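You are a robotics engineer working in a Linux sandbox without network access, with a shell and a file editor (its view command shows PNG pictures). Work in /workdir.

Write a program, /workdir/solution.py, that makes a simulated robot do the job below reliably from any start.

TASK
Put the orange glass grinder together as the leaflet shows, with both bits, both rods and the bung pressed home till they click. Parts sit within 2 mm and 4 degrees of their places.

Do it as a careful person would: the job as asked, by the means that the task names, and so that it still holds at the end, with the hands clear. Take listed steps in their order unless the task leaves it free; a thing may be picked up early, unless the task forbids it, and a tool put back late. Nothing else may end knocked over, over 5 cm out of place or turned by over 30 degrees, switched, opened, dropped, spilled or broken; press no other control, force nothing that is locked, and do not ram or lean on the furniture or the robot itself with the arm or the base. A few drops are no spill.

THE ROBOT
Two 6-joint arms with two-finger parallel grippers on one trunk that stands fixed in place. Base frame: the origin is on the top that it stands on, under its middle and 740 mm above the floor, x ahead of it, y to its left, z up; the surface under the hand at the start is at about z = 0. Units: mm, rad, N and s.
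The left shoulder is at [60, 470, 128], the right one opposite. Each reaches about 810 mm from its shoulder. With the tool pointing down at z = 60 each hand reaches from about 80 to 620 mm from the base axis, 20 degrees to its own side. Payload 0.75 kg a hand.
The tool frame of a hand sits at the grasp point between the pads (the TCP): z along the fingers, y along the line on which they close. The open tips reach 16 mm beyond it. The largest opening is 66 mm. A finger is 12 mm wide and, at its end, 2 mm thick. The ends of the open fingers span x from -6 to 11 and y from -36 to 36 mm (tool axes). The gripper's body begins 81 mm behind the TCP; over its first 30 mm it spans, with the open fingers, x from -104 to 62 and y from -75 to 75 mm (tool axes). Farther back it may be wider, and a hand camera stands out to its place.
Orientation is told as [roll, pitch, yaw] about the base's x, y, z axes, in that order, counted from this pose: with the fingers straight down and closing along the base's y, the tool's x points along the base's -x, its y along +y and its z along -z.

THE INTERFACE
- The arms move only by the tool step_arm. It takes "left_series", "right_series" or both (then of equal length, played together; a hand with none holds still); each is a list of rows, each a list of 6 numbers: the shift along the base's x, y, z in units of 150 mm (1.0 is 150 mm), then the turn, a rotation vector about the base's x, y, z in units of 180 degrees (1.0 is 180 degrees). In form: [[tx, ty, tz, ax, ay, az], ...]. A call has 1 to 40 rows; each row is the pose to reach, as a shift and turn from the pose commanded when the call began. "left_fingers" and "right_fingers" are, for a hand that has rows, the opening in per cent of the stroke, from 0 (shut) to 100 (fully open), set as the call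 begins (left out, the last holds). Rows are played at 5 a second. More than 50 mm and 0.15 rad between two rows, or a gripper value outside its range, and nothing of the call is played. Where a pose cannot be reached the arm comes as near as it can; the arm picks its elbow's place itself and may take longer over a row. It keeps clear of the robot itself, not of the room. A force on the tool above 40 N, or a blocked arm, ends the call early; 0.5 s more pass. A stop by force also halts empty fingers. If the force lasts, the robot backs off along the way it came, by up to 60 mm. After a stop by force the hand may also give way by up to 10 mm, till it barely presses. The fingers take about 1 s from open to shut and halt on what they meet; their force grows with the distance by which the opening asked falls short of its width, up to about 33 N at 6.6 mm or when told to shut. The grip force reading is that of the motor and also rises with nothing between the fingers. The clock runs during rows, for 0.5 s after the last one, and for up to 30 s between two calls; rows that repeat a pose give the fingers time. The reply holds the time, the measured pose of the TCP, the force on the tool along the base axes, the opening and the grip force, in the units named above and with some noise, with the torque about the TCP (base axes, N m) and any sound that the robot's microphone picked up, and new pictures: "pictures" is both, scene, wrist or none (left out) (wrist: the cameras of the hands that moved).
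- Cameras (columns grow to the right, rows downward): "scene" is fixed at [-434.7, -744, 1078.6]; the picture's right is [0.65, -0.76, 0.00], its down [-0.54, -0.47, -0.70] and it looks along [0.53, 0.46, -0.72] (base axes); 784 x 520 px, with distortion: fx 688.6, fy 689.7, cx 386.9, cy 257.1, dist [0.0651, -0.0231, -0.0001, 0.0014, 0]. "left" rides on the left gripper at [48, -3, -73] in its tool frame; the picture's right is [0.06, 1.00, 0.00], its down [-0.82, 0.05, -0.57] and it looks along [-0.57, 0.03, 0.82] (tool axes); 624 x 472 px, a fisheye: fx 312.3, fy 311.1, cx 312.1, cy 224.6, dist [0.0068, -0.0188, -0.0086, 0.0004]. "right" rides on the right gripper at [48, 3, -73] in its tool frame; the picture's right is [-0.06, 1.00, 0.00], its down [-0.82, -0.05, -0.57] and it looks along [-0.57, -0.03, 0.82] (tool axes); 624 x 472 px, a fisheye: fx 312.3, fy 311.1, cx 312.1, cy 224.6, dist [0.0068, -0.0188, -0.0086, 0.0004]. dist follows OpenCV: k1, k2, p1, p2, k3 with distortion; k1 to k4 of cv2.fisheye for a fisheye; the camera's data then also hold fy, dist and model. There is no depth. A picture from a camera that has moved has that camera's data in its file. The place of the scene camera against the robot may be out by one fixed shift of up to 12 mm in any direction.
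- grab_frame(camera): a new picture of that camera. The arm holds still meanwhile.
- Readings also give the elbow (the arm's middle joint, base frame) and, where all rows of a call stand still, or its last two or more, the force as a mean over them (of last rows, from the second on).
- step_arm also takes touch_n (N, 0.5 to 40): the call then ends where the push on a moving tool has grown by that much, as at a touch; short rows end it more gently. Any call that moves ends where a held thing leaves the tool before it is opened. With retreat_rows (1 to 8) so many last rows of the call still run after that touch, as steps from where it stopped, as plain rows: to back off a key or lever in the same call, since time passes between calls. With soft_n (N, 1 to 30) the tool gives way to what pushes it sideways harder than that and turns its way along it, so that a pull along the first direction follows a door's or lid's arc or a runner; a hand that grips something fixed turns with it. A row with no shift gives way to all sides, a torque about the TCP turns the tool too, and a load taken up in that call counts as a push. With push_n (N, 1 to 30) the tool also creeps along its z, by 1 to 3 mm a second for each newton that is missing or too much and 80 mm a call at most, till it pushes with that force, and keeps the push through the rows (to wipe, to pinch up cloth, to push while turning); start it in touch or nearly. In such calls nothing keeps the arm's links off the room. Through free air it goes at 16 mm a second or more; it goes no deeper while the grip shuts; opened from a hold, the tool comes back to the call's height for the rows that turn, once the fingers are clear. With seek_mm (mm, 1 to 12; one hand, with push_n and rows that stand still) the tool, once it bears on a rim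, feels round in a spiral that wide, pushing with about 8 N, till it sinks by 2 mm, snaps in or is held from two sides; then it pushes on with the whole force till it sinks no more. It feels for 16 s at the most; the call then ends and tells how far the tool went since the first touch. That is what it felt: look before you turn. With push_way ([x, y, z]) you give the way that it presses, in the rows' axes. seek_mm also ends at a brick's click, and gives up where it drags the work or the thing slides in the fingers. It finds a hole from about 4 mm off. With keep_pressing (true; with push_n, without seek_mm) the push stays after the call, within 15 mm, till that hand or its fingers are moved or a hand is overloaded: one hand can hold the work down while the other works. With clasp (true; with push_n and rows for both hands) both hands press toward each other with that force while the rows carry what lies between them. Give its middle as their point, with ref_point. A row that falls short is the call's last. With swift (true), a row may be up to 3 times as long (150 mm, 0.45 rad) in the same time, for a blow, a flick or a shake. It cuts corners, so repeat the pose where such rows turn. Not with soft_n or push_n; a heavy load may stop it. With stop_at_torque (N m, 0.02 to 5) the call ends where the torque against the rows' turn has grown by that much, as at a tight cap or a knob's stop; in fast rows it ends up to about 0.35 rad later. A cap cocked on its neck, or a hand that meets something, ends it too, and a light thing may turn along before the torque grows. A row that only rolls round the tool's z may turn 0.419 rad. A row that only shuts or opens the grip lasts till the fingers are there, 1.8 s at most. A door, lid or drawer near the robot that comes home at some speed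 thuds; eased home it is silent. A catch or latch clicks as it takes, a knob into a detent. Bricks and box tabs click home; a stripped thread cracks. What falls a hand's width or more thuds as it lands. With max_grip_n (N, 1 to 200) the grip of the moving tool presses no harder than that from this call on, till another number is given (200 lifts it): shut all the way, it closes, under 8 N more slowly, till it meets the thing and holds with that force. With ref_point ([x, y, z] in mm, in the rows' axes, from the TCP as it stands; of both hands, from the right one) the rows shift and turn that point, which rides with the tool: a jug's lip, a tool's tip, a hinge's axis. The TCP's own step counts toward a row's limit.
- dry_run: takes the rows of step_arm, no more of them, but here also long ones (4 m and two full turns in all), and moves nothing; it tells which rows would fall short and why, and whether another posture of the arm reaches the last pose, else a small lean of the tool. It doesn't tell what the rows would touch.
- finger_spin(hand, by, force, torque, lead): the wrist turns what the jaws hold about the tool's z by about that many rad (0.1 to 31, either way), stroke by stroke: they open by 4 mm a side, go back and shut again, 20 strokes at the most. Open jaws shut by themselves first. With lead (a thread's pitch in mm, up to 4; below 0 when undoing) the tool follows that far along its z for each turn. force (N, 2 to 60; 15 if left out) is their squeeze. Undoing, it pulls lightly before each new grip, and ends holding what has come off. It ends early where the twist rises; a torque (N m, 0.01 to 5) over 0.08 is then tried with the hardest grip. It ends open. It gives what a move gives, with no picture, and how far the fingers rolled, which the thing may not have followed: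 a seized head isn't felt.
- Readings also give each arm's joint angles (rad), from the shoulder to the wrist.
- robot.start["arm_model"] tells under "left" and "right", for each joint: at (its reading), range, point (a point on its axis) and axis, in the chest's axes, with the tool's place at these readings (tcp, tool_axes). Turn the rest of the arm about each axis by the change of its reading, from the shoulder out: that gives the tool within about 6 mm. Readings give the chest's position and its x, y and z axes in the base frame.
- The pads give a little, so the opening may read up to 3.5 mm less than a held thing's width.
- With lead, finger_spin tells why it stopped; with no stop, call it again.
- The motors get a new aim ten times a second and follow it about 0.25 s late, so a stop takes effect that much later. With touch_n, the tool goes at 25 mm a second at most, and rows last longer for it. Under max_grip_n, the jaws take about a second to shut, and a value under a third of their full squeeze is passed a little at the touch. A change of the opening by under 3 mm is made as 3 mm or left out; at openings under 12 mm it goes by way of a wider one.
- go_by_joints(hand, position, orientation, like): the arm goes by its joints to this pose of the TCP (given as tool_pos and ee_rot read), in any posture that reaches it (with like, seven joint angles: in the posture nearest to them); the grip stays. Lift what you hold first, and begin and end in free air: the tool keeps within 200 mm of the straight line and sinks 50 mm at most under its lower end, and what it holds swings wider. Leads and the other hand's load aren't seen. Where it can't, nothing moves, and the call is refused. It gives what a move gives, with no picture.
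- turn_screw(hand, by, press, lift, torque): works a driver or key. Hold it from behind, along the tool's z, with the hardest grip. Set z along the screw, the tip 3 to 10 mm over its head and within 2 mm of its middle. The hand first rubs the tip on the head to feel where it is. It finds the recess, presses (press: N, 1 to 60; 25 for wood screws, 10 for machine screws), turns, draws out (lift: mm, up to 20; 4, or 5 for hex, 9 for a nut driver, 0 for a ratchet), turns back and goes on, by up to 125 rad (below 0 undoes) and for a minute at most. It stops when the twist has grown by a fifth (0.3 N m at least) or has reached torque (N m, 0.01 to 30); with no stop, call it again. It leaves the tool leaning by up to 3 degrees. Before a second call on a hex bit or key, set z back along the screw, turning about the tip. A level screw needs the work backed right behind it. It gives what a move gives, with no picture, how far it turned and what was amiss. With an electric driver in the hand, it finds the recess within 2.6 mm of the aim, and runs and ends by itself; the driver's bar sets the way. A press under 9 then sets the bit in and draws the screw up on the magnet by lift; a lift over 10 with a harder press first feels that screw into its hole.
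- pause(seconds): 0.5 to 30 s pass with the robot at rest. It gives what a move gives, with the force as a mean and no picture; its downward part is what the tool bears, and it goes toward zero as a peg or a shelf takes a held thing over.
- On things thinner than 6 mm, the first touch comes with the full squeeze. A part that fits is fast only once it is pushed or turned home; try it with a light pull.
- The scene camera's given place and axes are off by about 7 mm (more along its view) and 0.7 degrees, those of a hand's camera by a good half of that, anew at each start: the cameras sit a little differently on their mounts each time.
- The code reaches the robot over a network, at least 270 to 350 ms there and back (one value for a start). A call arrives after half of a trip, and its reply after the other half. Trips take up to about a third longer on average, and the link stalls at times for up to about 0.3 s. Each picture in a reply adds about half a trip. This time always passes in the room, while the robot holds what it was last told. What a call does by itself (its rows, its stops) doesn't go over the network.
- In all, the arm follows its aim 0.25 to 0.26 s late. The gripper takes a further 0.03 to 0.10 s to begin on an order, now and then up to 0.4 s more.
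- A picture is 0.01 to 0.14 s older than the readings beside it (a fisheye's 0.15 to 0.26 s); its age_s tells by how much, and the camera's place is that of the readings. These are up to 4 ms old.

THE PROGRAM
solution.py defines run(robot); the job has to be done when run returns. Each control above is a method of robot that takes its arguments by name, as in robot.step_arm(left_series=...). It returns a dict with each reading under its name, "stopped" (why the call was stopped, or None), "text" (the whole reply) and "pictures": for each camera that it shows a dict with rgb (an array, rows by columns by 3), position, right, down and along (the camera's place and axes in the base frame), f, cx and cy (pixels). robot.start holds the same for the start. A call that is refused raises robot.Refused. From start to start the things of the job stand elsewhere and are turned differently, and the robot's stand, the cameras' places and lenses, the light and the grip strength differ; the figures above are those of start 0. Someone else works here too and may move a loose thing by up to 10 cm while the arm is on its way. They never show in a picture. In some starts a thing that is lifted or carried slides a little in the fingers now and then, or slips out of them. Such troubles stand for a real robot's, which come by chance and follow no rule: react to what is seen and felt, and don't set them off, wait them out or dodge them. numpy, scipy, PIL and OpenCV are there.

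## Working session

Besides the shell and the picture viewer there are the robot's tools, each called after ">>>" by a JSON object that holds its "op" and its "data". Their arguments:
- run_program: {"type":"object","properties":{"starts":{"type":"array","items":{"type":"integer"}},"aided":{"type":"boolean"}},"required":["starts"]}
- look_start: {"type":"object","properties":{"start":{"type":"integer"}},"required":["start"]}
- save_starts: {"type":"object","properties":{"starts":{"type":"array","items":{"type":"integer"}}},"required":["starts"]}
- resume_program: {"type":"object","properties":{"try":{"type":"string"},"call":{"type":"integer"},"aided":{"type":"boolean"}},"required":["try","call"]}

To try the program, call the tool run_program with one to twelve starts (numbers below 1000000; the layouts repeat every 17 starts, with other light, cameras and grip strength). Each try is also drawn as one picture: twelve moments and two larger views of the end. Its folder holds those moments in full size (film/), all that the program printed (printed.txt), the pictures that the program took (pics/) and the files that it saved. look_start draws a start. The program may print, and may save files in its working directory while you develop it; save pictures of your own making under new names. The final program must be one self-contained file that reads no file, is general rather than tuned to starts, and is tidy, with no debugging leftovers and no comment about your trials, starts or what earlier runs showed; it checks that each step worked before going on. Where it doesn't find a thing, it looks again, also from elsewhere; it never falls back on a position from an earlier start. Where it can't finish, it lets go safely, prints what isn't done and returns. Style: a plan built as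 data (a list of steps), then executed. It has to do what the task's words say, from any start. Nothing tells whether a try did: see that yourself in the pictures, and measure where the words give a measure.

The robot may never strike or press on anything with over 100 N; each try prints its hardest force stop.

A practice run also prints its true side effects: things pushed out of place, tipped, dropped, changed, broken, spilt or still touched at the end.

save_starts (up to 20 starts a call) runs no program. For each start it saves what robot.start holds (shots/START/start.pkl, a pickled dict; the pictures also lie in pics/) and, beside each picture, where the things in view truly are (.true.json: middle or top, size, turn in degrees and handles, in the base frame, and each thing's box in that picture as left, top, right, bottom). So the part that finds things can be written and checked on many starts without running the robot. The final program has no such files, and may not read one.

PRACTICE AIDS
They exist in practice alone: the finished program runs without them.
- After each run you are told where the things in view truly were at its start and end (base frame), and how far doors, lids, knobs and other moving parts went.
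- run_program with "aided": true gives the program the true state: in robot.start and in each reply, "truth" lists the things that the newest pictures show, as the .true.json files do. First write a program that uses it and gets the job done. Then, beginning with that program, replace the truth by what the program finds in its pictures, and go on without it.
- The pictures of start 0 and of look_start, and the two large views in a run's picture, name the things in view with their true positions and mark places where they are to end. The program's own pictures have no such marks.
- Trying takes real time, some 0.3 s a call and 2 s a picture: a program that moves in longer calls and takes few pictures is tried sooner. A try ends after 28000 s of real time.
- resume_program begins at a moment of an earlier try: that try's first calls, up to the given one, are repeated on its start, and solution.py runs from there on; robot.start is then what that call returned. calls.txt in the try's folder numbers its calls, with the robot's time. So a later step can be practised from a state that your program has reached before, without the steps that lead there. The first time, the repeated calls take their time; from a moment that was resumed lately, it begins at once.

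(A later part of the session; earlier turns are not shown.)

```bash
cd /workdir/dev && cat p50_belief.py p55_view.py p60_room.py
```

```text
# ------------------------------------------------------------------ where things are

class Belief:
    """A tree of frames with one joint covariance (a Kalman filter): arms, cameras and things.

    An arm's true tool is its foot, then its joints with their fixed errors, then a small bend
    that changes with posture.
    """

    BEND = spread(0.8, 0.8, 0.8, 0.2, 0.2, 0.2)

    def __init__(self, arms):
        self.pose, self.parent, self.slot, self.P = {}, {}, {}, np.zeros((0, 0))
        self.errors, self.joints = {}, {}
        for arm in arms:
            self.errors[arm.name + " joints"], self.joints[arm.name + " joints"] = np.zeros(6), arm.joints
            self.place(arm.name + " foot", arm.shoulder, None, spread(2, 2, 2, 0.4, 0.4, 0.4))
            self.place(arm.name + " joints", np.eye(4), arm.name + " foot", np.diag(np.square(np.array([1.2, 0.7, 0.7, 3, 1.8, 2]) * DEG)))
            self.place(arm.name, np.eye(4), arm.name + " joints", self.BEND)

    def place(self, name, pose, parent, covariance):
        """Puts a frame at a pose on its parent and forgets what was known of it."""
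        if name not in self.slot:
            self.slot[name] = slice(len(self.P), len(self.P) + 6)
            self.P = np.pad(self.P, (0, 6))
        s = self.slot[name]
        self.pose[name], self.parent[name] = pose, parent
        self.P[s], self.P[:, s] = 0, 0
        self.P[s, s] = covariance

    def things(self):
        return [name for name in KINDS if name in self.pose]

    def rides(self, name, on):
        parent = self.parent[name]
        return parent is not None and (parent == on or self.rides(parent, on))

    def loosen(self, name, covariance, axes=None):
        """Allows for an unseen move; the covariance is in the axes of that pose in the frame."""
        A = np.eye(6) if axes is None else riding(inverse(axes))
        self.P[self.slot[name], self.slot[name]] += A @ covariance @ A.T

    def track(self, arm):
        """Takes over the arm's joint readings."""
        key, s = arm.name + " joints", self.slot[arm.name]
        keep = np.exp(-np.linalg.norm(arm.joints - self.joints[key]) / 1.5)
        self.joints[key] = arm.joints
        self.pose[arm.name] = nudge(np.eye(4), keep * offset(np.eye(4), self.pose[arm.name]))
        self.P[s] *= keep
        self.P[:, s] *= keep
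        self.P[s, s] += (1.01 - keep ** 2) * self.BEND

    def chain(self, name):
        if name is None:
            return np.eye(4), np.zeros((6, len(self.P)))
        T, J = self.chain(self.parent[name])
        step, own = self.pose[name], np.eye(6)
        if name in self.errors:
            q = self.joints[name] + self.errors[name]
            step, own = forward(q), jacobian(q)
        J = riding(step) @ J
        J[:, self.slot[name]] += own
        return T @ step, J

    def relation(self, name, seen_from):
        (A, JA), (B, JB) = self.chain(seen_from), self.chain(name)
        T = inverse(A) @ B
        return T, JB - riding(T) @ JA

    def where(self, name, seen_from=None):
        return self.relation(name, seen_from)[0]

    def doubt(self, name, seen_from=None):
        H = self.relation(name, seen_from)[1]
        return H @ self.P @ H.T

    def hang(self, name, parent):
        """From now on the frame rides on another parent."""
        T, H = self.relation(name, parent)
        F = np.eye(len(self.P))
        F[self.slot[name]] = H
        self.pose[name], self.parent[name], self.P = T, parent, F @ self.P @ F.T

    def observe(self, name, seen_from, pose, info, pull=np.zeros(6), blur=np.zeros((6, 6))):
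        """Takes in a measured pose with its normal equations; blur is an error that they leave out."""
        done = np.zeros(len(self.P))
        for _ in range(2):
            T, H = self.relation(name, seen_from)
            gain = self.P @ H.T @ np.linalg.inv(np.eye(6) + info @ (H @ self.P @ H.T + blur))
            change = gain @ (info @ (offset(T, pose) + H @ done) + pull) - done
            done += change
            for key, s in self.slot.items():
                if key in self.errors:
                    self.errors[key] = self.errors[key] + change[s]
                else:
                    self.pose[key] = nudge(self.pose[key], change[s])
        self.P -= gain @ info @ H @ self.P
        self.P = (self.P + self.P.T) / 2

    def surprise(self, name, seen_from, pose, info, pull, blur):
        """Chi-square of such a measurement against what is believed."""
        T, H = self.relation(name, seen_from)
        noise = np.linalg.inv(info + np.linalg.inv(spread(50, 50, 50, 60, 60, 60)))
        miss = offset(T, pose) + noise @ pull
        return float(miss @ np.linalg.solve(H @ self.P @ H.T + blur + noise, miss))

    def joints_for(self, hand, tools):
        """The joint readings that put the true tool at these poses."""
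        return backward(inverse(self.pose[hand + " foot"]) @ tools @ inverse(self.pose[hand])) - self.errors[hand + " joints"]

    def links_at(self, hand, q):
        """The true elbow, wrist and tool for joint readings."""
        foot = self.pose[hand + " foot"]
        elbow, wrist, T = links(q + self.errors[hand + " joints"])
        return apply(foot, elbow), apply(foot, wrist), foot @ T @ self.pose[hand]


# ------------------------------------------------------------------ finding things in a picture

STILL = spread(0.1, 0.1, 0.15, 0.05, 0.05, 0.05)


class Sight:
    """How a thing expected at some pose, with that covariance, shows in a picture.

    Colours narrow down a vague pose before the edges are fitted. A thing that rides on another,
    or in a hand, mirrors what is near it; so its edges count for more than its colours.
    """

    def __init__(self, view, shape, T, covariance, others, parent=None):
        picture, self.fit, self.score, self.support, self.merit = view.picture, None, 0.0, 0.0, 0.0
        patch = Patch(picture, shape, T, others)
        self.distance = np.linalg.norm(apply(T, np.mean(shape.bounds, 0)))
        reach = np.ptp(shape.bounds, axis=0).max() / 2
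        vague = np.sqrt(np.trace(covariance[:3, :3]) + reach ** 2 * np.trace(covariance[3:, 3:])) / self.distance > 0.016
        vague &= parent is None
        if vague and len(patch.points) > 30:
            patch = Patch(picture, shape, patch.search(covariance), others)
            patch = Patch(picture, shape, patch.search(covariance / 16, 4), others)
        _, self.agreement, self.share = patch.rate()
        if not vague or self.share > 0.1 and self.agreement > 0.25:
            self.fit = Fit(picture, shape, patch.pose, covariance, others, view.up, parent is None, 3.0 if vague else None)
            self.score, self.support = self.fit.score, self.fit.support
            self.merit = self.support - 0.3 * self.fit.outline.weight.sum()
            _, self.agreement, self.share = Patch(picture, shape, self.fit.pose, others).rate()
        pixels = np.median(np.ptp(shape.bounds, axis=0)) * picture.focal[0] / self.distance
        self.agreement = min(1.0, self.agreement * (1 + 6 / pixels))  # blur dulls the colours of what looks small
        self.worth = self.score * self.agreement
        self.good = self.support > 6 and self.score > 0.38 and self.agreement > 0.4 and self.worth > 0.24
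        self.good |= not vague and self.support > 10 and self.score > (0.34 if parent in HANDS else 0.52)


class View:
    """A picture of a hand's camera, held against the belief."""

    def __init__(self, belief, hand, picture):
        self.belief, self.hand, self.picture, self.camera = belief, hand, picture, hand + " camera"
        self.up = belief.where(self.camera)[2, :3]

    def bodies(self, but=()):
        """The known things, as the camera should see them."""
        things = [(KINDS[name].shape, self.belief.where(name, self.camera)) for name in self.belief.things() if name not in but]
        return things + [(FIXED, inverse(self.belief.where(self.camera)))]

    def shows(self, name):
        """The share of the thing that should be in view."""
        return Patch(self.picture, KINDS[name].shape, self.belief.where(name, self.camera), self.bodies([name])).rate()[2]

    def sight(self, name, slack=0, start=np.zeros(6)):
        T, covariance = nudge(self.belief.where(name, self.camera), start), self.belief.doubt(name, self.camera)
        return Sight(self, KINDS[name].shape, T, covariance + self.blur(name) + slack, self.bodies([name]), self.belief.parent[name])

    def blur(self, name):
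        """What a fit is off by, beyond its own noise."""
        kind = KINDS[name]
        far = np.linalg.norm(apply(self.belief.where(name, self.camera), kind.middle)) / 100
        mm, degrees = 0.05 + 0.08 * far, 0.05 + 5 * far / kind.size.max()
        return spread(mm, mm, mm, degrees, degrees, degrees)

    def learn(self, name, sight, limit=60):
        """Takes a sight into the belief, unless it is poor or at odds with it."""
        if not sight.good:
            return False
        measured = (name, self.camera, sight.fit.pose, sight.fit.info, sight.fit.pull, self.blur(name))
        sight.surprise = self.belief.surprise(*measured)
        if sight.surprise < limit:
            self.belief.observe(*measured)
        return sight.surprise < limit

    def blobs(self, kind, but):
        """Rays to spots of the thing's colours that nothing known accounts for, with the height of what lies under them."""
        picture, eye = self.picture, self.belief.where(self.camera)
        mask = (np.max([picture.likeness(c) for c in kind.colours], 0) > 0.5) & (picture.clear > 0)
        v, u = (2 * i for i in np.nonzero(mask[::2, ::2]))
        rays = picture.rays(np.c_[u, v])
        down = rays @ eye[:3, :3].T
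        ground = eye[:3, 3] - down * (eye[2, 3] / np.minimum(down[:, 2:], -1e-3))
        depth, _, colour = cast_all(self.bodies(but), rays, -3.0)
        alike = [NAMES.index(c) for c in kind.colours]
        keep = (np.abs(ground[:, :2] - (300, 0)) < (480, 700)).all(1) & ~np.isin(colour, alike)
        if "leaflet" in self.belief.things() and "leaflet" not in but:
            keep &= np.isinf(cast_all([(KINDS["leaflet"].shape, self.belief.where("leaflet", self.camera))], rays, -6.0)[0])
        mask = np.zeros((mask.shape[0] // 2 + 1, mask.shape[1] // 2 + 1), np.uint8)
        mask[v[keep] // 2, u[keep] // 2] = 1
        count, labels = cv2.connectedComponents(cv2.dilate(mask, np.ones((3, 3), np.uint8)))
        label, table, found = labels[v // 2, u // 2] * keep, picture.likeness("table")[::2, ::2] > 0.4, []
        for i in np.flatnonzero(np.bincount(label, minlength=count)[1:] > 2) + 1:
            ray, under = unit(rays[label == i].mean(0)), np.median(depth[label == i])
            slope = -(eye[2, :3] @ ray)
            height = max(0, eye[2, 3] - slope * under)
            area = np.sum(label == i) * (2 * (eye[2, 3] - height) / slope / picture.focal[0]) ** 2
            blob = (labels == i).astype(np.uint8)[:table.shape[0], :table.shape[1]]
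            ring = (cv2.dilate(blob, np.ones((5, 5), np.uint8)) > blob) & (picture.clear[::2, ::2] > 0)
            ratio = area / np.prod(np.sort(kind.size)[1:])
            if slope > 0.35 and 0.03 < ratio < 4 and (height > 0 or table[ring].sum() > 0.3 * ring.sum()):
                found.append((abs(np.log(ratio / 0.7)), ray, height))
        return [blob[1:] for blob in sorted(found, key=lambda blob: blob[0])[:4]]

    def attempt(self, shape, guess, covariance, but):
        self.belief.place("guess", guess, None, covariance)
        T, doubt = self.belief.where("guess", self.camera), self.belief.doubt("guess", self.camera)
        sight = Sight(self, shape, T, doubt + STILL, self.bodies(but))
        sight.guess, sight.covariance = guess, covariance
        return sight

    def guesses(self, kind, shape, rest, ray, height, others):
        """Poses in which the thing would rest so with its middle near that ray, the likeliest first."""
        eye, rated = self.belief.where(self.camera), []
        same = kind.repeats if abs(rest[2, 2]) > 0.99 else 1
        for yaw in np.arange(0, 360 / same, 22.5 if kind.size.max() > 100 else 30) if same else [0]:
            T = frame((0, 0, height), turn(EZ * yaw * DEG)) @ rest
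            middle, way = apply(T, kind.middle), eye[:3, :3] @ ray
            T = frame(eye[:3, 3] + way * (middle[2] - eye[2, 3]) / way[2] - middle) @ T
            patch = Patch(self.picture, shape, inverse(eye) @ T, others)
            if kind.size.max() < 100 and len(patch.points) > 30:
                patch = Patch(self.picture, shape, patch.search(lying(T, 5, 10), 3), others)
            rated.append((patch.rate()[0], eye @ patch.pose))
        return [T for _, T in sorted(rated, key=lambda pair: -pair[0])]

    def examine(self, name, ray, height, but):
        """The best sight of the thing on that ray; things mostly stand upright."""
        kind, others, sights = KINDS[name], self.bodies(but), []
        shape = LOADED_STAND if name == "stand" and "shield" not in self.belief.things() else kind.shape
        mm = 0.15 * kind.size.max()
        for rest in kind.rests:
            for T in self.guesses(kind, shape, rest, ray, height, others)[:2]:
                sights.append(self.attempt(shape, T, lying(T, mm, 14, height > 0), but))
                sights[-1].worth *= 1 if rest is kind.rests[0] else 0.9
        best = max(sights, key=lambda sight: sight.worth)
        if best.fit and kind.repeats == 1:
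            found = level(self.belief.where(self.camera) @ best.fit.pose, best.guess)
            for quarter in range(1, 4) if kind.size[0] / kind.size[1] < 1.2 else [2]:
                T = found @ frame(rotation=turn(EZ * quarter * np.pi / 2))
                sights.append(self.attempt(shape, T, lying(T, 0.3 * mm, 3, height > 0), but))
        return max(sights, key=lambda sight: sight.worth)

    def leaflet(self):
        """Sights of the leaflet, for which each orange picture on white is taken as its view from above."""
        picture, eye = self.picture, self.belief.where(self.camera)
        paper = cv2.blur(picture.likeness("white") * picture.clear, (51, 51)) > 0.3
        printed = cv2.blur(picture.likeness("orange") * picture.clear * paper, (9, 9)) > 0.12
        _, _, boxes, _ = cv2.connectedComponentsWithStats(printed.astype(np.uint8))
        T = frame(rotation=turn(-EZ * np.pi / 2)) @ KINDS["leaflet"].rests[0]
        panel, sights = apply(T, (102, 0, 44)), []
        for box in sorted(boxes[1:], key=lambda box: -box[2] * box[3])[:8]:
            way = eye[:3, :3] @ picture.rays(box[:2] + box[2:4] / 2)
            if min(box[2:4]) > 22 and way[2] < -0.3:
                guess = frame(eye[:3, 3] + way * (panel[2] - eye[2, 3]) / way[2] - panel) @ T
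                A = riding(frame((-102, 0, -44)))
                sights.append(self.attempt(KINDS["leaflet"].shape, guess, A @ lying(T, 8, 8) @ A.T + spread(1, 1, 1, 1, 0.3, 0.3), ["leaflet"]))
        return [sight for sight in sights if sight.support > 16]

    def find(self, name):
        """Looks all over the picture for the thing, and tells whether it was found."""
        kind, but = KINDS[name], [name] + [n for n in self.belief.things() if self.belief.rides(n, name)]
        sights = self.leaflet() if name == "leaflet" else []
        for ray, height in [] if name == "leaflet" else self.blobs(kind, but):
            sight = self.examine(name, ray, height, but)
            rivals = [n for n in KINDS if n != name and KINDS[n].colours is kind.colours is YELLOWS]
            if sight.good and all(self.examine(n, ray, height, but).worth < sight.worth for n in rivals):
                sights.append(sight)
        sights = [s for s in sights if s.good and s.worth > 0.28 and s.score > 0.44 and (name == "leaflet" or s.share > 0.6 and s.distance < 620)]
        if not sights:
            return False
        best = max(sights, key=lambda sight: sight.worth)
        T = level(self.belief.where(self.camera) @ best.fit.pose, best.guess)
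        self.belief.place(name, T, None, best.covariance + lying(T, 60, 30) - lying(T, 0, 0))
        if name == "stand" and "shield" not in self.belief.things():
            for rider, shift in ON_STAND.items():
                self.belief.place(rider, frame(shift), name, spread(0.6, 0.6, 0.3, 1.5, 1.5, 0.5))
        return self.learn(name, best, np.inf)

    def slacks(self, name):
        """Covariances of how the thing may have moved unseen, a little and a lot; in the fingers it mostly slides down."""
        belief, parent = self.belief, self.belief.parent[name]
        if parent is None:
            return [lying(belief.where(name), 4, 4)]
        if parent not in HANDS:
            return [spread(1.5, 1.5, 1.5, 2, 2, 2), spread(4, 4, 4, 5, 5, 5)]
        A, down = riding(inverse(PAD) @ belief.pose[name]), np.r_[belief.where(parent)[2, :3] * (1, 0, 1), 0, 0, 0]
        return [A @ (spread(mm, 0.3, mm, 0.7, degrees, 0.7) + 16 * np.outer(down, down)) @ A.T for mm, degrees in ((1, 2), (3, 7))]

    def follow(self, name, least):
        """Learns from the thing if at least that share should be in view, and if it is about where it was."""
        belief = self.belief
        T = belief.where(name, self.camera)
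        if np.linalg.norm(T[:3, 3]) > 550 or self.shows(name) < least:
            return False
        first = self.sight(name)
        if first.score > 0.62 and belief.parent[name] not in HANDS and self.learn(name, first):
            return True
        for slack in self.slacks(name):
            rated = []
            for start in np.zeros((1, 6)) if first.good else np.vstack([np.zeros(6), *[sign * main_ways(slack) for sign in (1, -1)]]):
                sight = self.sight(name, slack, start)
                moved = offset(T, sight.fit.pose) if sight.fit else start
                rated.append((sight.merit - 0.4 * moved @ np.linalg.solve(slack + self.blur(name), moved), sight))
            merit, second = max(rated, key=lambda pair: pair[0])
            if merit < first.merit + 1.5 + 0.03 * first.support and self.learn(name, first, 30):
                return True
            if second.good and second.score > 0.45:
                belief.loosen(name, slack)
                return self.learn(name, second)
        return False


def main_ways(covariance):
    """The three largest moves that the covariance makes likely."""
    scale = np.array([1, 1, 1, 30, 30, 30])
    sizes, ways = np.linalg.eigh(covariance * np.outer(scale, scale))
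    return (1.5 * ways * np.sqrt(np.abs(sizes))).T[3:] / scale


def lying(T, mm, degrees, askew=False):
    """Covariance of a thing at T that may be shifted and turned on a level top."""
    A = riding(frame(rotation=T[:3, :3]))
    return A @ (spread(mm, mm, 3, 6, 6, degrees) if askew else spread(mm, mm, 0.2, 0.15, 0.15, degrees)) @ A.T


def level(T, like):
    """The pose nearest to T that rests as `like` does."""
    R = T[:3, :3] @ like[:3, :3].T
    return frame((*T[:2, 3], like[2, 3]), turn(EZ * np.arctan2(R[1, 0] - R[0, 1], R[0, 0] + R[1, 1])) @ like[:3, :3])


# ------------------------------------------------------------------ keeping clear of things

def hand_spheres(opening):
    """The gripper as spheres (x, y, z, radius) in tool axes, the roomier the farther from the tips."""
    spheres = []
    for z in (15, 11, 6, 0, -7, -15, -25, -37, -50, -66):
        thick = min(2 + 0.4 * (15 - z), 26)
        far, near = max(-2 - 0.37 * (16 - z), -30), min(8 + 0.19 * (16 - z) + 0.35 * max(0, -25 - z), 28)
        for x in np.linspace(far + thick / 2, near - thick / 2, 3):
            spheres += [(x, side * (opening + thick) / 2, z, thick / 2 + 0.03 * (15 - z)) for side in (1, -1)]
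    for x, y, z in itertools.product(np.linspace(-88, 46, 7), np.linspace(-59, 59, 6), (-97, -130)):
        spheres.append((x, y, z, 23))
    return np.array(spheres + [(54, 0, -84, 26), (0, 0, -165, 55)])


def body_spheres(shape):
    """A held thing as spheres that fill the box round it."""
    low, high = shape.bounds
    radius = min(high - low) / 2
    axes = [np.linspace(a + radius, b - radius, int(np.ceil((b - a - 2 * radius) / 14)) + 1) for a, b in zip(low, high)]
    return np.array([(*p, radius) for p in itertools.product(*axes)])


class Room:
    """What an arm has to keep clear of: the table, the robot itself, and things as (shape, pose) pairs."""

    def __init__(self, belief, hand, things, other_arm=np.zeros((0, 4))):
        self.belief, self.hand, self.balls = belief, hand, other_arm
        self.things = [(shape, inverse(T), *shape.bounds) for shape, T in things + [(FIXED, np.eye(4))]]

    def gaps(self, points, radii):
        """The free room round spheres, up to 40 mm."""
        flat, radii = points.reshape(-1, 3), np.broadcast_to(radii, points.shape[:-1]).ravel()
        gaps = np.minimum(flat[:, 2] - radii, 40)
        for shape, back, low, high in self.things:
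            local = apply(back, flat)
            near = np.flatnonzero(np.maximum(low - local, local - high).max(1) < gaps + radii)
            gaps[near] = np.minimum(gaps[near], shape.distance(local[near]) - radii[near])
        for ball in self.balls:
            gaps = np.minimum(gaps, np.linalg.norm(flat - ball[:3], axis=1) - ball[3] - radii)
        return gaps.reshape(points.shape[:-1])

    def clearance(self, q, spheres):
        """The least free room round the arm and these spheres on its tool, for each row of joint angles."""
        elbow, wrist, T = self.belief.links_at(self.hand, q)
        forearm = wrist[:, None] + np.linspace(0, 1, 5)[:, None] * (elbow - wrist)[:, None]
        points = spheres[:, :3] @ T[:, :3, :3].transpose(0, 2, 1) + T[:, None, :3, 3]
        return self.gaps(np.concatenate([points, forearm], 1), np.r_[spheres[:, 3], [55] * 5]).min(1)

    @staticmethod
    def detours(start, goal):
        """Corners for a way from start to goal: first the plain ones, then ones drawn at random."""
        up, rng = np.array([0, -1, 0, 0, 1, 0.0]), np.random.default_rng(0)
        for a, b in sorted(itertools.product((0, 0.08, 0.16, 0.3, 0.5), repeat=2), key=sum):
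            yield [start + a * up, goal + b * up]
        for (reach, height, lean), a in itertools.product(((300, 300, 0), (200, 300, 0), (420, 330, 15), (200, 380, 5)), (0, 0.1)):
            yield [start + a * up, *[np.r_[q[0], over(0, reach, height, lean)[1:5], q[5]] for q in (start, goal)], goal + a * up]
        for _ in range(250):
            high = over(0, rng.uniform(200, 450), rng.uniform(230, 380), rng.uniform(0, 25))
            high[0] = start[0] + rng.random() * (goal[0] - start[0]) + rng.normal(0, 0.35)
            a, b = rng.choice((0, 0.08, 0.16, 0.3), 2)
            yield [start + a * up, np.r_[high[:5], start[5]], np.r_[high[:5], goal[5]], goal + b * up]

    def route(self, start, goal, spheres):
        """A path of joint angles that keeps clear of things, or None."""
        ends = self.clearance(np.array([start, goal]), spheres)
        low, high = np.minimum(LOW + 0.12, np.minimum(start, goal)), np.maximum(HIGH - 0.12, np.maximum(start, goal))
        best = (-np.inf, None)
        for count, detour in enumerate(self.detours(start, goal)):
            corners = [start, *np.clip(detour, low, high), goal]
            path = np.vstack([[start]] + [np.linspace(a, b, int(np.linalg.norm((b - a) * MM_PER_RAD) / 14) + 2)[1:]
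                                          for a, b in zip(corners, corners[1:]) if np.any(a != b)])
            gone = np.r_[0, np.cumsum(np.linalg.norm(np.diff(path, axis=0) * MM_PER_RAD, axis=1))]
            wanted = np.minimum(35, np.minimum(ends[0] - 1 + 0.2 * gone, ends[1] - 1 + 0.2 * (gone[-1] - gone)))
            clearance = self.clearance(path, spheres)
            spare = np.min(clearance - wanted)
            if spare > best[0] and clearance.min() > min(*ends, 12) - 4:
                best = (spare, path)
            if best[0] >= -0.1 * max(0, count - 30):
                break
        return best[1]


def strain(q):
    """How ill postures suit the arm; infinite where it cannot take them."""
    margin = np.minimum(q - LOW, HIGH - q)
    cost = 8 * np.maximum(0, 0.45 - margin[..., 2]) ** 2 + 6 * np.maximum(0, 0.7 - margin[..., 4]) ** 2
    cost += 0.1 * q[..., 3] ** 2 + 0.02 * q[..., 5] ** 2 + 0.5 * np.maximum(0, 0.5 - margin[..., 5])
    return np.where((margin > [0.1, 0.1, 0.2, 0.6, 0.08, 0.15]).all(-1) & (q[..., 4] > 0.25), cost, np.inf)


def paced(path, pace=42):
    """Rows along a path, so many mm apart, eased in and out."""
    steps = np.abs(np.diff(path, axis=0))
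    steps = np.maximum(np.linalg.norm(steps * MM_PER_RAD, axis=1), steps[:, 3:].max(1) * 330)
    gone = np.r_[0, np.cumsum(steps + 1e-9)]
    speeds = np.ones(int(gone[-1] / pace) + 3)
    speeds[0], speeds[-2:] = 0.5, (0.6, 0.25)
    marks = np.cumsum(speeds) / speeds.sum() * gone[-1]
    return np.stack([np.interp(marks, gone, column) for column in path.T], 1)
```

```bash
cd /workdir/dev && cat p70_rig.py p75_grips.py
```

```text
# ------------------------------------------------------------------ moving and looking

PARKED = over(0, 230, 320)
LOOKOUTS = [(40, 200, 0), (55, 400, 0), (95, 200, 0), (10, 400, 0), (35, 350, 20), (-15, 200, 0), (75, 330, 0)]  # waist, reach, lean


class Trouble(Exception):
    """Something went otherwise than meant."""


def raised(T, height):
    return frame(EZ * height) @ T


class Rig:
    """The arms and their cameras, with all that is believed about the table."""

    def __init__(self, robot):
        self.robot, self.arms = robot, {hand: Arm(robot, hand) for hand in HANDS}
        self.belief = Belief(self.arms.values())
        self.table, self.widths, self.pictures = {hand: [] for hand in HANDS}, {}, {}
        for hand, arm in self.arms.items():
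            mount = camera_mount([Picture(robot.start["pictures"][hand])], arm.side, arm.opening)
            self.belief.place(hand + " camera", mount, hand, spread(0.3, 0.3, 0.3, 0.2, 0.2, 0.2))

    def held(self, hand):
        return next((name for name in self.belief.things() if self.belief.parent[name] == hand), None)

    def holder(self, name):
        parent = self.belief.parent.get(name)
        return parent if parent in HANDS else None

    def room(self, hand, but=(), extra=(), alone=False):
        """What the hand has to keep clear of; if alone, the other arm counts as parked."""
        other = HANDS[hand == "left"]
        elbow, wrist, T = self.belief.links_at(other, PARKED if alone else self.arms[other].joints)
        balls = [(*p, 55) for p in np.linspace(elbow, wrist, 5)] + [(*apply(T, (-20, 0, -125)), 115), (*apply(T, (0, 0, -35)), 62)]
        things = [(KINDS[name].shape, self.belief.where(name)) for name in self.belief.things()
                  if name not in but and name != self.held(hand)]
        return Room(self.belief, hand, things + list(extra), np.array(balls))

    def spheres(self, hand, opening=0):
        """The hand and what it holds, as spheres in the tool's axes."""
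        spheres, name = hand_spheres(max(opening, self.arms[hand].opening)), self.held(hand)
        if name:
            body = body_spheres(KINDS[name].shape)
            spheres = np.vstack([spheres, np.c_[apply(self.belief.where(name, hand), body[:, :3]), body[:, 3]]])
        return spheres

    def follow(self, hand, path, **options):
        """Moves along the path of joint angles. Tells whether a touch that was asked for ended the move."""
        stopped = self.arms[hand].follow(path, **options)
        self.belief.track(self.arms[hand])
        if stopped and not ("touch_n" in options and "asked" in stopped):
            raise Trouble(stopped)
        return bool(stopped)

    def stay(self, hand, rows, step=0, **options):
        """Holds the aim, after a small step if one is given, while the fingers or the robot's own pressing do their work."""
        arm = self.arms[hand]
        stopped = arm.send([arm.aim + step] * rows, **options)
        self.belief.track(arm)
        return stopped

    def go(self, hand, goal, opening=None):
        """Travels through free air to these joint angles."""
        if np.abs(goal - self.arms[hand].joints).max() > 0.04:
            self.arms[hand].regain_aim()
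            path = self.room(hand).route(self.arms[hand].joints, goal, self.spheres(hand, opening or 0))
            if path is None:
                raise Trouble(f"the {hand} arm has no free way")
            self.follow(hand, paced(path, 30 if self.held(hand) else 42), opening=opening)
        elif opening is not None:
            self.stay(hand, 4, opening=opening)

    def slide(self, hand, tool, pace=8.0, **options):
        """Moves the true tool straight to a pose, at so many mm a row."""
        start = self.belief.where(hand)
        d = offset(start, tool)
        rows = int(max(np.linalg.norm(d[:3]), 100 * np.linalg.norm(d[3:])) / pace) + 1
        shares = np.r_[np.arange(1, rows) / (rows - 0.6), 1]
        path = self.belief.joints_for(hand, np.array([nudge(start, share * d) for share in shares]))
        if np.any((path < LOW) | (path > HIGH)) or np.abs(np.diff(np.vstack([self.arms[hand].joints, path]), axis=0)).max() > 0.4:
            raise Trouble(f"the {hand} arm can't go straight there")
        return self.follow(hand, path, **options)

    def miss(self, name, pose):
        """How far the frame is from a pose: sideways and upward in mm, and turned in degrees."""
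        T = self.belief.where(name)
        return np.linalg.norm((T - pose)[:2, 3]), (T - pose)[2, 3], np.linalg.norm(offset(T, pose)[3:]) / DEG

    def bring(self, hand, name, pose, within, pace=6.0):
        """Takes the hand, or what it holds, straight to a pose and then sideways in small steps till it is there."""
        b, arm, fine = self.belief, self.arms[hand], [0, 4, 5]  # the joints that stick least
        for _ in range(3):
            sideways, height, turned = self.miss(name, pose)
            if sideways < 2 + within and abs(height) < 2 + within and turned < 0.6 + 0.5 * within:
                break
            self.slide(hand, pose @ b.where(hand, name), pace)
        lever = KINDS[name].size.max() / 2 if name in KINDS and KINDS[name].repeats else 10
        for _ in range(6):
            T = b.where(name)
            weights = np.zeros((3, 6))
            weights[:2, :3], weights[2, 3:] = T[:2, :3], lever * T[2, :3]
            error = weights @ offset(T, pose)
            if np.linalg.norm(error) < within:
                break
            step = np.zeros(6)
            step[fine] = np.linalg.lstsq((weights @ riding(b.where(name, hand)) @ jacobian(arm.joints))[:, fine], error, rcond=0.01)[0]
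            self.stay(hand, 2, step=np.clip(0.8 * step, -0.008, 0.008))

    def view(self, hand):
        """A new picture, with its colours set right by those of the table."""
        data = self.robot.grab_frame(camera=hand)["pictures"][hand]
        if len(self.table[hand]) < 4:
            rgb = np.asarray(data["rgb"], float).reshape(-1, 3)[::7]
            self.table[hand].append(rgb[(rgb[:, 1] > 1.2 * rgb[:, 0] + 3) & (rgb[:, 2] > 1.15 * rgb[:, 0])])
        picture = Picture(data, COLOURS["table"][:3] / np.median(np.vstack(self.table[hand]), 0))
        opening = self.widths[hand] if self.held(hand) else self.arms[hand].opening
        mask_fingers(picture, self.belief.pose[hand + " camera"], opening)
        self.pictures[hand] = picture
        return View(self.belief, hand, picture)

    def look(self, hand, wanted=()):
        """Takes a picture and learns from the wanted things and from the large ones near by."""
        view = self.view(hand)
        marks = [name for name in ("base", "grid", "pan", "stand") if name in self.belief.things() and name not in wanted]
        view.seen = [name for name in marks + list(wanted) if view.follow(name, 0.01 if name in wanted else 0.3)]
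        return view

    def survey(self, wanted):
        """Looks over the table from ever more places till the wanted things are found anew."""
        missing = [name for name in KINDS if name in wanted]
        self.park()
        for waist, reach, lean in LOOKOUTS:
            for hand, arm in self.arms.items():
                self.go(hand, over(-arm.side * waist, reach, 320, lean), None if self.held(hand) else 66)
                view = self.look(hand)
                missing = [name for name in missing if not view.find(name)]
                if reach > 250:
                    self.go(hand, PARKED)
                if not missing:
                    break
            if not missing:
                break
        self.park()
        return missing

    def park(self, but=None):
        for hand in HANDS:
            if hand != but:
                self.go(hand, PARKED)

    def viewpoint(self, hand, name, distance, near, used):
        """Joint angles with a free view of the thing, near to some and from another side than those used."""
        b, room = self.belief, self.room(hand)
        spot, mount = apply(b.where(name), KINDS[name].middle), b.pose[hand + " camera"]
        aimed = inverse(frame(apply(mount, distance * np.array([0, -0.27, 0.96]))))
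        tools = np.array([frame(spot, turn(EZ * heading * DEG) @ turn(-EY * lean * DEG) @ DOWN) @ aimed
                          for heading, lean in itertools.product(range(0, 360, 15), (0, 15, 30, 45))])
        q, eyes = b.joints_for(hand, tools), (tools @ mount)[:, :3, 3]
        cost = strain(q) + 0.3 * np.abs(q - near).sum(1) + np.abs(tools[:, 2, 2] + 0.96)
        cost += np.where(room.clearance(q, self.spheres(hand, 66)) > 25, 0, np.inf)
        between = eyes[:, None] + np.linspace(0, 0.9, 16)[:, None] * (spot - eyes)[:, None]
        cost += 0.5 * np.maximum(0, 8 - self.room(hand, [n for n in b.things() if n == name or b.rides(n, name)]).gaps(between, 0).min(1))
        for other in used:
            cost += 3 * np.exp(-np.sum((q - other) ** 2, 1))
        return q[cost.argmin()] if np.isfinite(cost.min()) else None

    def vantage(self, hand, name, tool):
        """Joint angles that put the tool as near that pose as gives a fair view of the thing past what the hand holds."""
        b, held, rated = self.belief, self.held(hand), []
        shifts = np.array(list(itertools.product(range(-120, 121, 30), range(-120, 121, 30), (0, 40))))
        tools = np.array([frame(shift) @ tool for shift in shifts])
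        q = b.joints_for(hand, tools)
        costs = np.linalg.norm(shifts, axis=1) / 200 + 0.2 * strain(q)
        costs += np.where(self.room(hand).clearance(q, self.spheres(hand)) > np.where(shifts.any(1), 15, -np.inf), 0, np.inf)
        for i in np.argsort(costs):
            if rated and costs[i] >= min(rated)[0]:
                break
            back = inverse(tools[i] @ b.pose[hand + " camera"])
            load = [(KINDS[held].shape, b.where(held, hand + " camera"))]
            share = Patch(self.pictures[hand], KINDS[name].shape, back @ b.where(name), load).rate()[2]
            rated.append((costs[i] + 3 * max(0, 0.4 - share), i))
        return q[min(rated)[1]]

    def locate(self, hand, name, near):
        """Takes a close look at the thing; if it is no longer there, looks for it from elsewhere."""
        used, size = [], KINDS[name].size.max()
        for attempt, distance in enumerate((150, 190, 280, 170, 230)):
            if attempt == 3 and self.survey([name]):
                raise Trouble("can't find it")
            q = self.viewpoint(hand, name, distance + 0.6 * size, near, used)
            if q is None:
                continue
            used.append(q)
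            self.go(hand, q, None if self.held(hand) else 66)
            loose, before = self.belief.parent[name] is None and size < 100, self.belief.where(name)
            view = self.look(hand, [] if loose else [name])
            if name in view.seen or view.find(name):
                if distance < 200 and np.linalg.norm((self.belief.where(name) - before)[:3, 3]) < 40:
                    return
                used = []
        if used:
            raise Trouble("can't get a close look at it")

# ------------------------------------------------------------------ choosing how to take hold

class Grips:
    """The ways to hold a thing, as tool poses in its axes: one row for each way, one column for
    each turn of the thing that leaves it looking the same."""

    def __init__(self, kind, width, spots, headings, best_tilt=0, force=200):
        self.width, self.force, self.opening = width, force, min(width + 15, 66)
        self.turns = np.array([frame(rotation=turn(EZ * a)) for a in np.linspace(0, 2 * np.pi, kind.repeats or 24, endpoint=False)])
        ways = list(itertools.product(spots, headings, np.arange(-60, 61, 7.5)))
        self.tools = np.array([self.turns @ frame(spot[:3], turn(EZ * heading * DEG) @ turn(EY * tilt * DEG) @ DOWN) @ inverse(PAD)
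                               for spot, heading, tilt in ways])
        self.cost = np.array([spot[3] + 0.8 * ((tilt - best_tilt) / 45) ** 2 + 0.02 * bool(best_tilt) * max(0, tilt + 8) for spot, _, tilt in ways])

    def fits(self, opening):
        """Whether the fingers stand as wide as they do with the thing between them."""
        return max(self.width - 5, 0.4 * self.width) < opening < self.width + 2.5


# Spots are x, y, z and how much worse they hold than the best one. A tilt below zero shows the camera a thing's side.
GRIPS = {
    "pan": Grips(KINDS["pan"], 2.75, [(0, 66.5, 14, 0), (0, -66.5, 14, 0)], (0, 180)),
    "grid": Grips(KINDS["grid"], 3.2, [(61.2, 0, 14, 0), (-61.2, 0, 14, 0)], (90, 270)),
    "bung": Grips(KINDS["bung"], 22, [(0, 0, 14, 0)], (0,), -10, force=18),
    "sponge": Grips(KINDS["sponge"], 26, [(0, 0, 36, 0)], (90,), force=6),
    "large bit": Grips(KINDS["large bit"], 19, [(0, 0, 13, 0), (0, 0, 16, 0.2)], (0,), -10),
    "small bit": Grips(KINDS["small bit"], 14, [(0, 0, 7.5, 0), (0, 0, 9.5, 0.2)], (0,), -10),
    "first rod": Grips(ROD, 10, [(0, 0, 33, 0), (0, 0, 48, 0.3), (0, 0, 64, 0.6)], (0,), -20),
    "shield": Grips(KINDS["shield"], 5, [(0, 0, 93, 0), (25, 0, 93, 0.3), (-25, 0, 93, 0.3)], (0,)),
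}
GRIPS["second rod"] = GRIPS["first rod"]


def grip_costs(rig, hand, name, pose, tools, rise):
    """For each of these ways to hold the thing at that pose and to rise from there: its cost and its best turn."""
    b, tools = rig.belief, pose @ tools
    low, high = b.joints_for(hand, tools), b.joints_for(hand, raised(tools, rise))
    cost = np.maximum(strain(low), strain(high)) + np.where(np.abs(high - low).max(-1) < 1.0, 0, np.inf)
    able = np.isfinite(cost) & (tools[..., 2, 2] < -0.4)
    cost[~able] = np.inf
    if able.any():
        spheres, room = hand_spheres(GRIPS[name].opening), rig.room(hand, [name], [(KINDS[name].shape, pose)], alone=True)
        tips = spheres[:, 2] > -10
        near, far = room.clearance(low[able], spheres[tips]), room.clearance(low[able], spheres[~tips])
        for share in (0.15, 0.5):
            between = low[able] + share * (high - low)[able]
            near, far = np.minimum(near, room.clearance(between, spheres[tips])), np.minimum(far, room.clearance(between, spheres[~tips]))
        cost[able] += np.where((near > -1) & (far > -1), 0.1 * np.maximum(0, 3 - near) ** 2 + 0.04 * np.maximum(0, 5 - far) ** 2, np.inf)
        cost[able] += 3 * np.maximum(0, 0.5 - np.minimum(near, far))
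    return cost.min(1), cost.argmin(1)


# A hand holds a thing with that grip and takes it to a stopover on the table or, if there is none, to its seat;
# there it has that spin about its own axis.
Carry = collections.namedtuple("Carry", "cost hand grip spin stopover")


def best_carry(rig, name, start, goal, rise, stopover=False):
    """The best carry from one pose to another; with no start, that of the hand which holds the thing now."""
    grips, carries = GRIPS[name], []
    for hand in [rig.holder(name)] if start is None else HANDS:
        if start is None:
            tools, costs, first = (grips.turns @ rig.belief.where(hand, name))[None], 0, [0]
        else:
            costs, first = grip_costs(rig, hand, name, start, grips.tools, rise)
            able = np.isfinite(costs)
            tools, costs, first = grips.tools[able], (costs + grips.cost)[able], first[able]
        if len(tools):
            more, last = grip_costs(rig, hand, name, goal, tools, rise)
            way = np.argmin(costs + more)
            grip = tools[way, first[way]]
            carries.append(Carry((costs + more)[way], hand, grip, tools[way, last[way]] @ inverse(grip), goal if stopover else None))
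    return min(carries, key=lambda carry: carry.cost, default=Carry(np.inf, *[None] * 4))


def stopovers(rig, name):
    """Poses in which the thing could be set down on free spots of the table."""
    kind, chosen = KINDS[name], []
    spots = np.array(list(itertools.product(range(80, 461, 20), range(-400, 401, 20), [10.0])))
    free = np.min([shape.distance(apply(back, spots)) for shape, back, *_ in rig.room("left", [name]).things], 0)
    free -= np.linalg.norm(kind.size[:2]) / 2
    for i in np.argsort(np.hypot(spots[:, 0] - 200, spots[:, 1]) - 3 * np.minimum(free, 70)):
        if free[i] > 20 and len(chosen) < 5 and all(np.linalg.norm(spots[i] - spot) > 110 for spot in chosen):
            chosen.append(spots[i])
    overturned = rig.belief.where(name)[2, 2] < -0.5
    for spot, yaw in itertools.product(chosen, np.arange(0, 360 / kind.repeats, 30) if kind.repeats else np.arange(0, 360, 45 if overturned else 360)):
        yield frame(spot * (1, 1, 0), turn(EZ * yaw * DEG)) @ (resting(kind.shape, EX, 90) if overturned else np.eye(4))


def plan_carry(rig, name, seat, rise, regrip=False):
    """How to get the thing to its seat: with one grip if that goes well, or else by way of the table."""
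    start = None if rig.holder(name) else rig.belief.where(name)
    best = best_carry(rig, name, start, seat, rise)
    best = best._replace(cost=np.inf) if regrip else best
    for pose in stopovers(rig, name) if best.cost > 3.5 else ():
        first = best_carry(rig, name, start, pose, rise, True)
        if first.cost + 1.5 < best.cost:
            first = first._replace(cost=first.cost + 1.5 + min(20, best_carry(rig, name, pose, seat, rise).cost))
            best = min(best, first, key=lambda carry: carry.cost)
    if np.isinf(best.cost):
        raise Trouble("no way to take hold of it")
    return best
```

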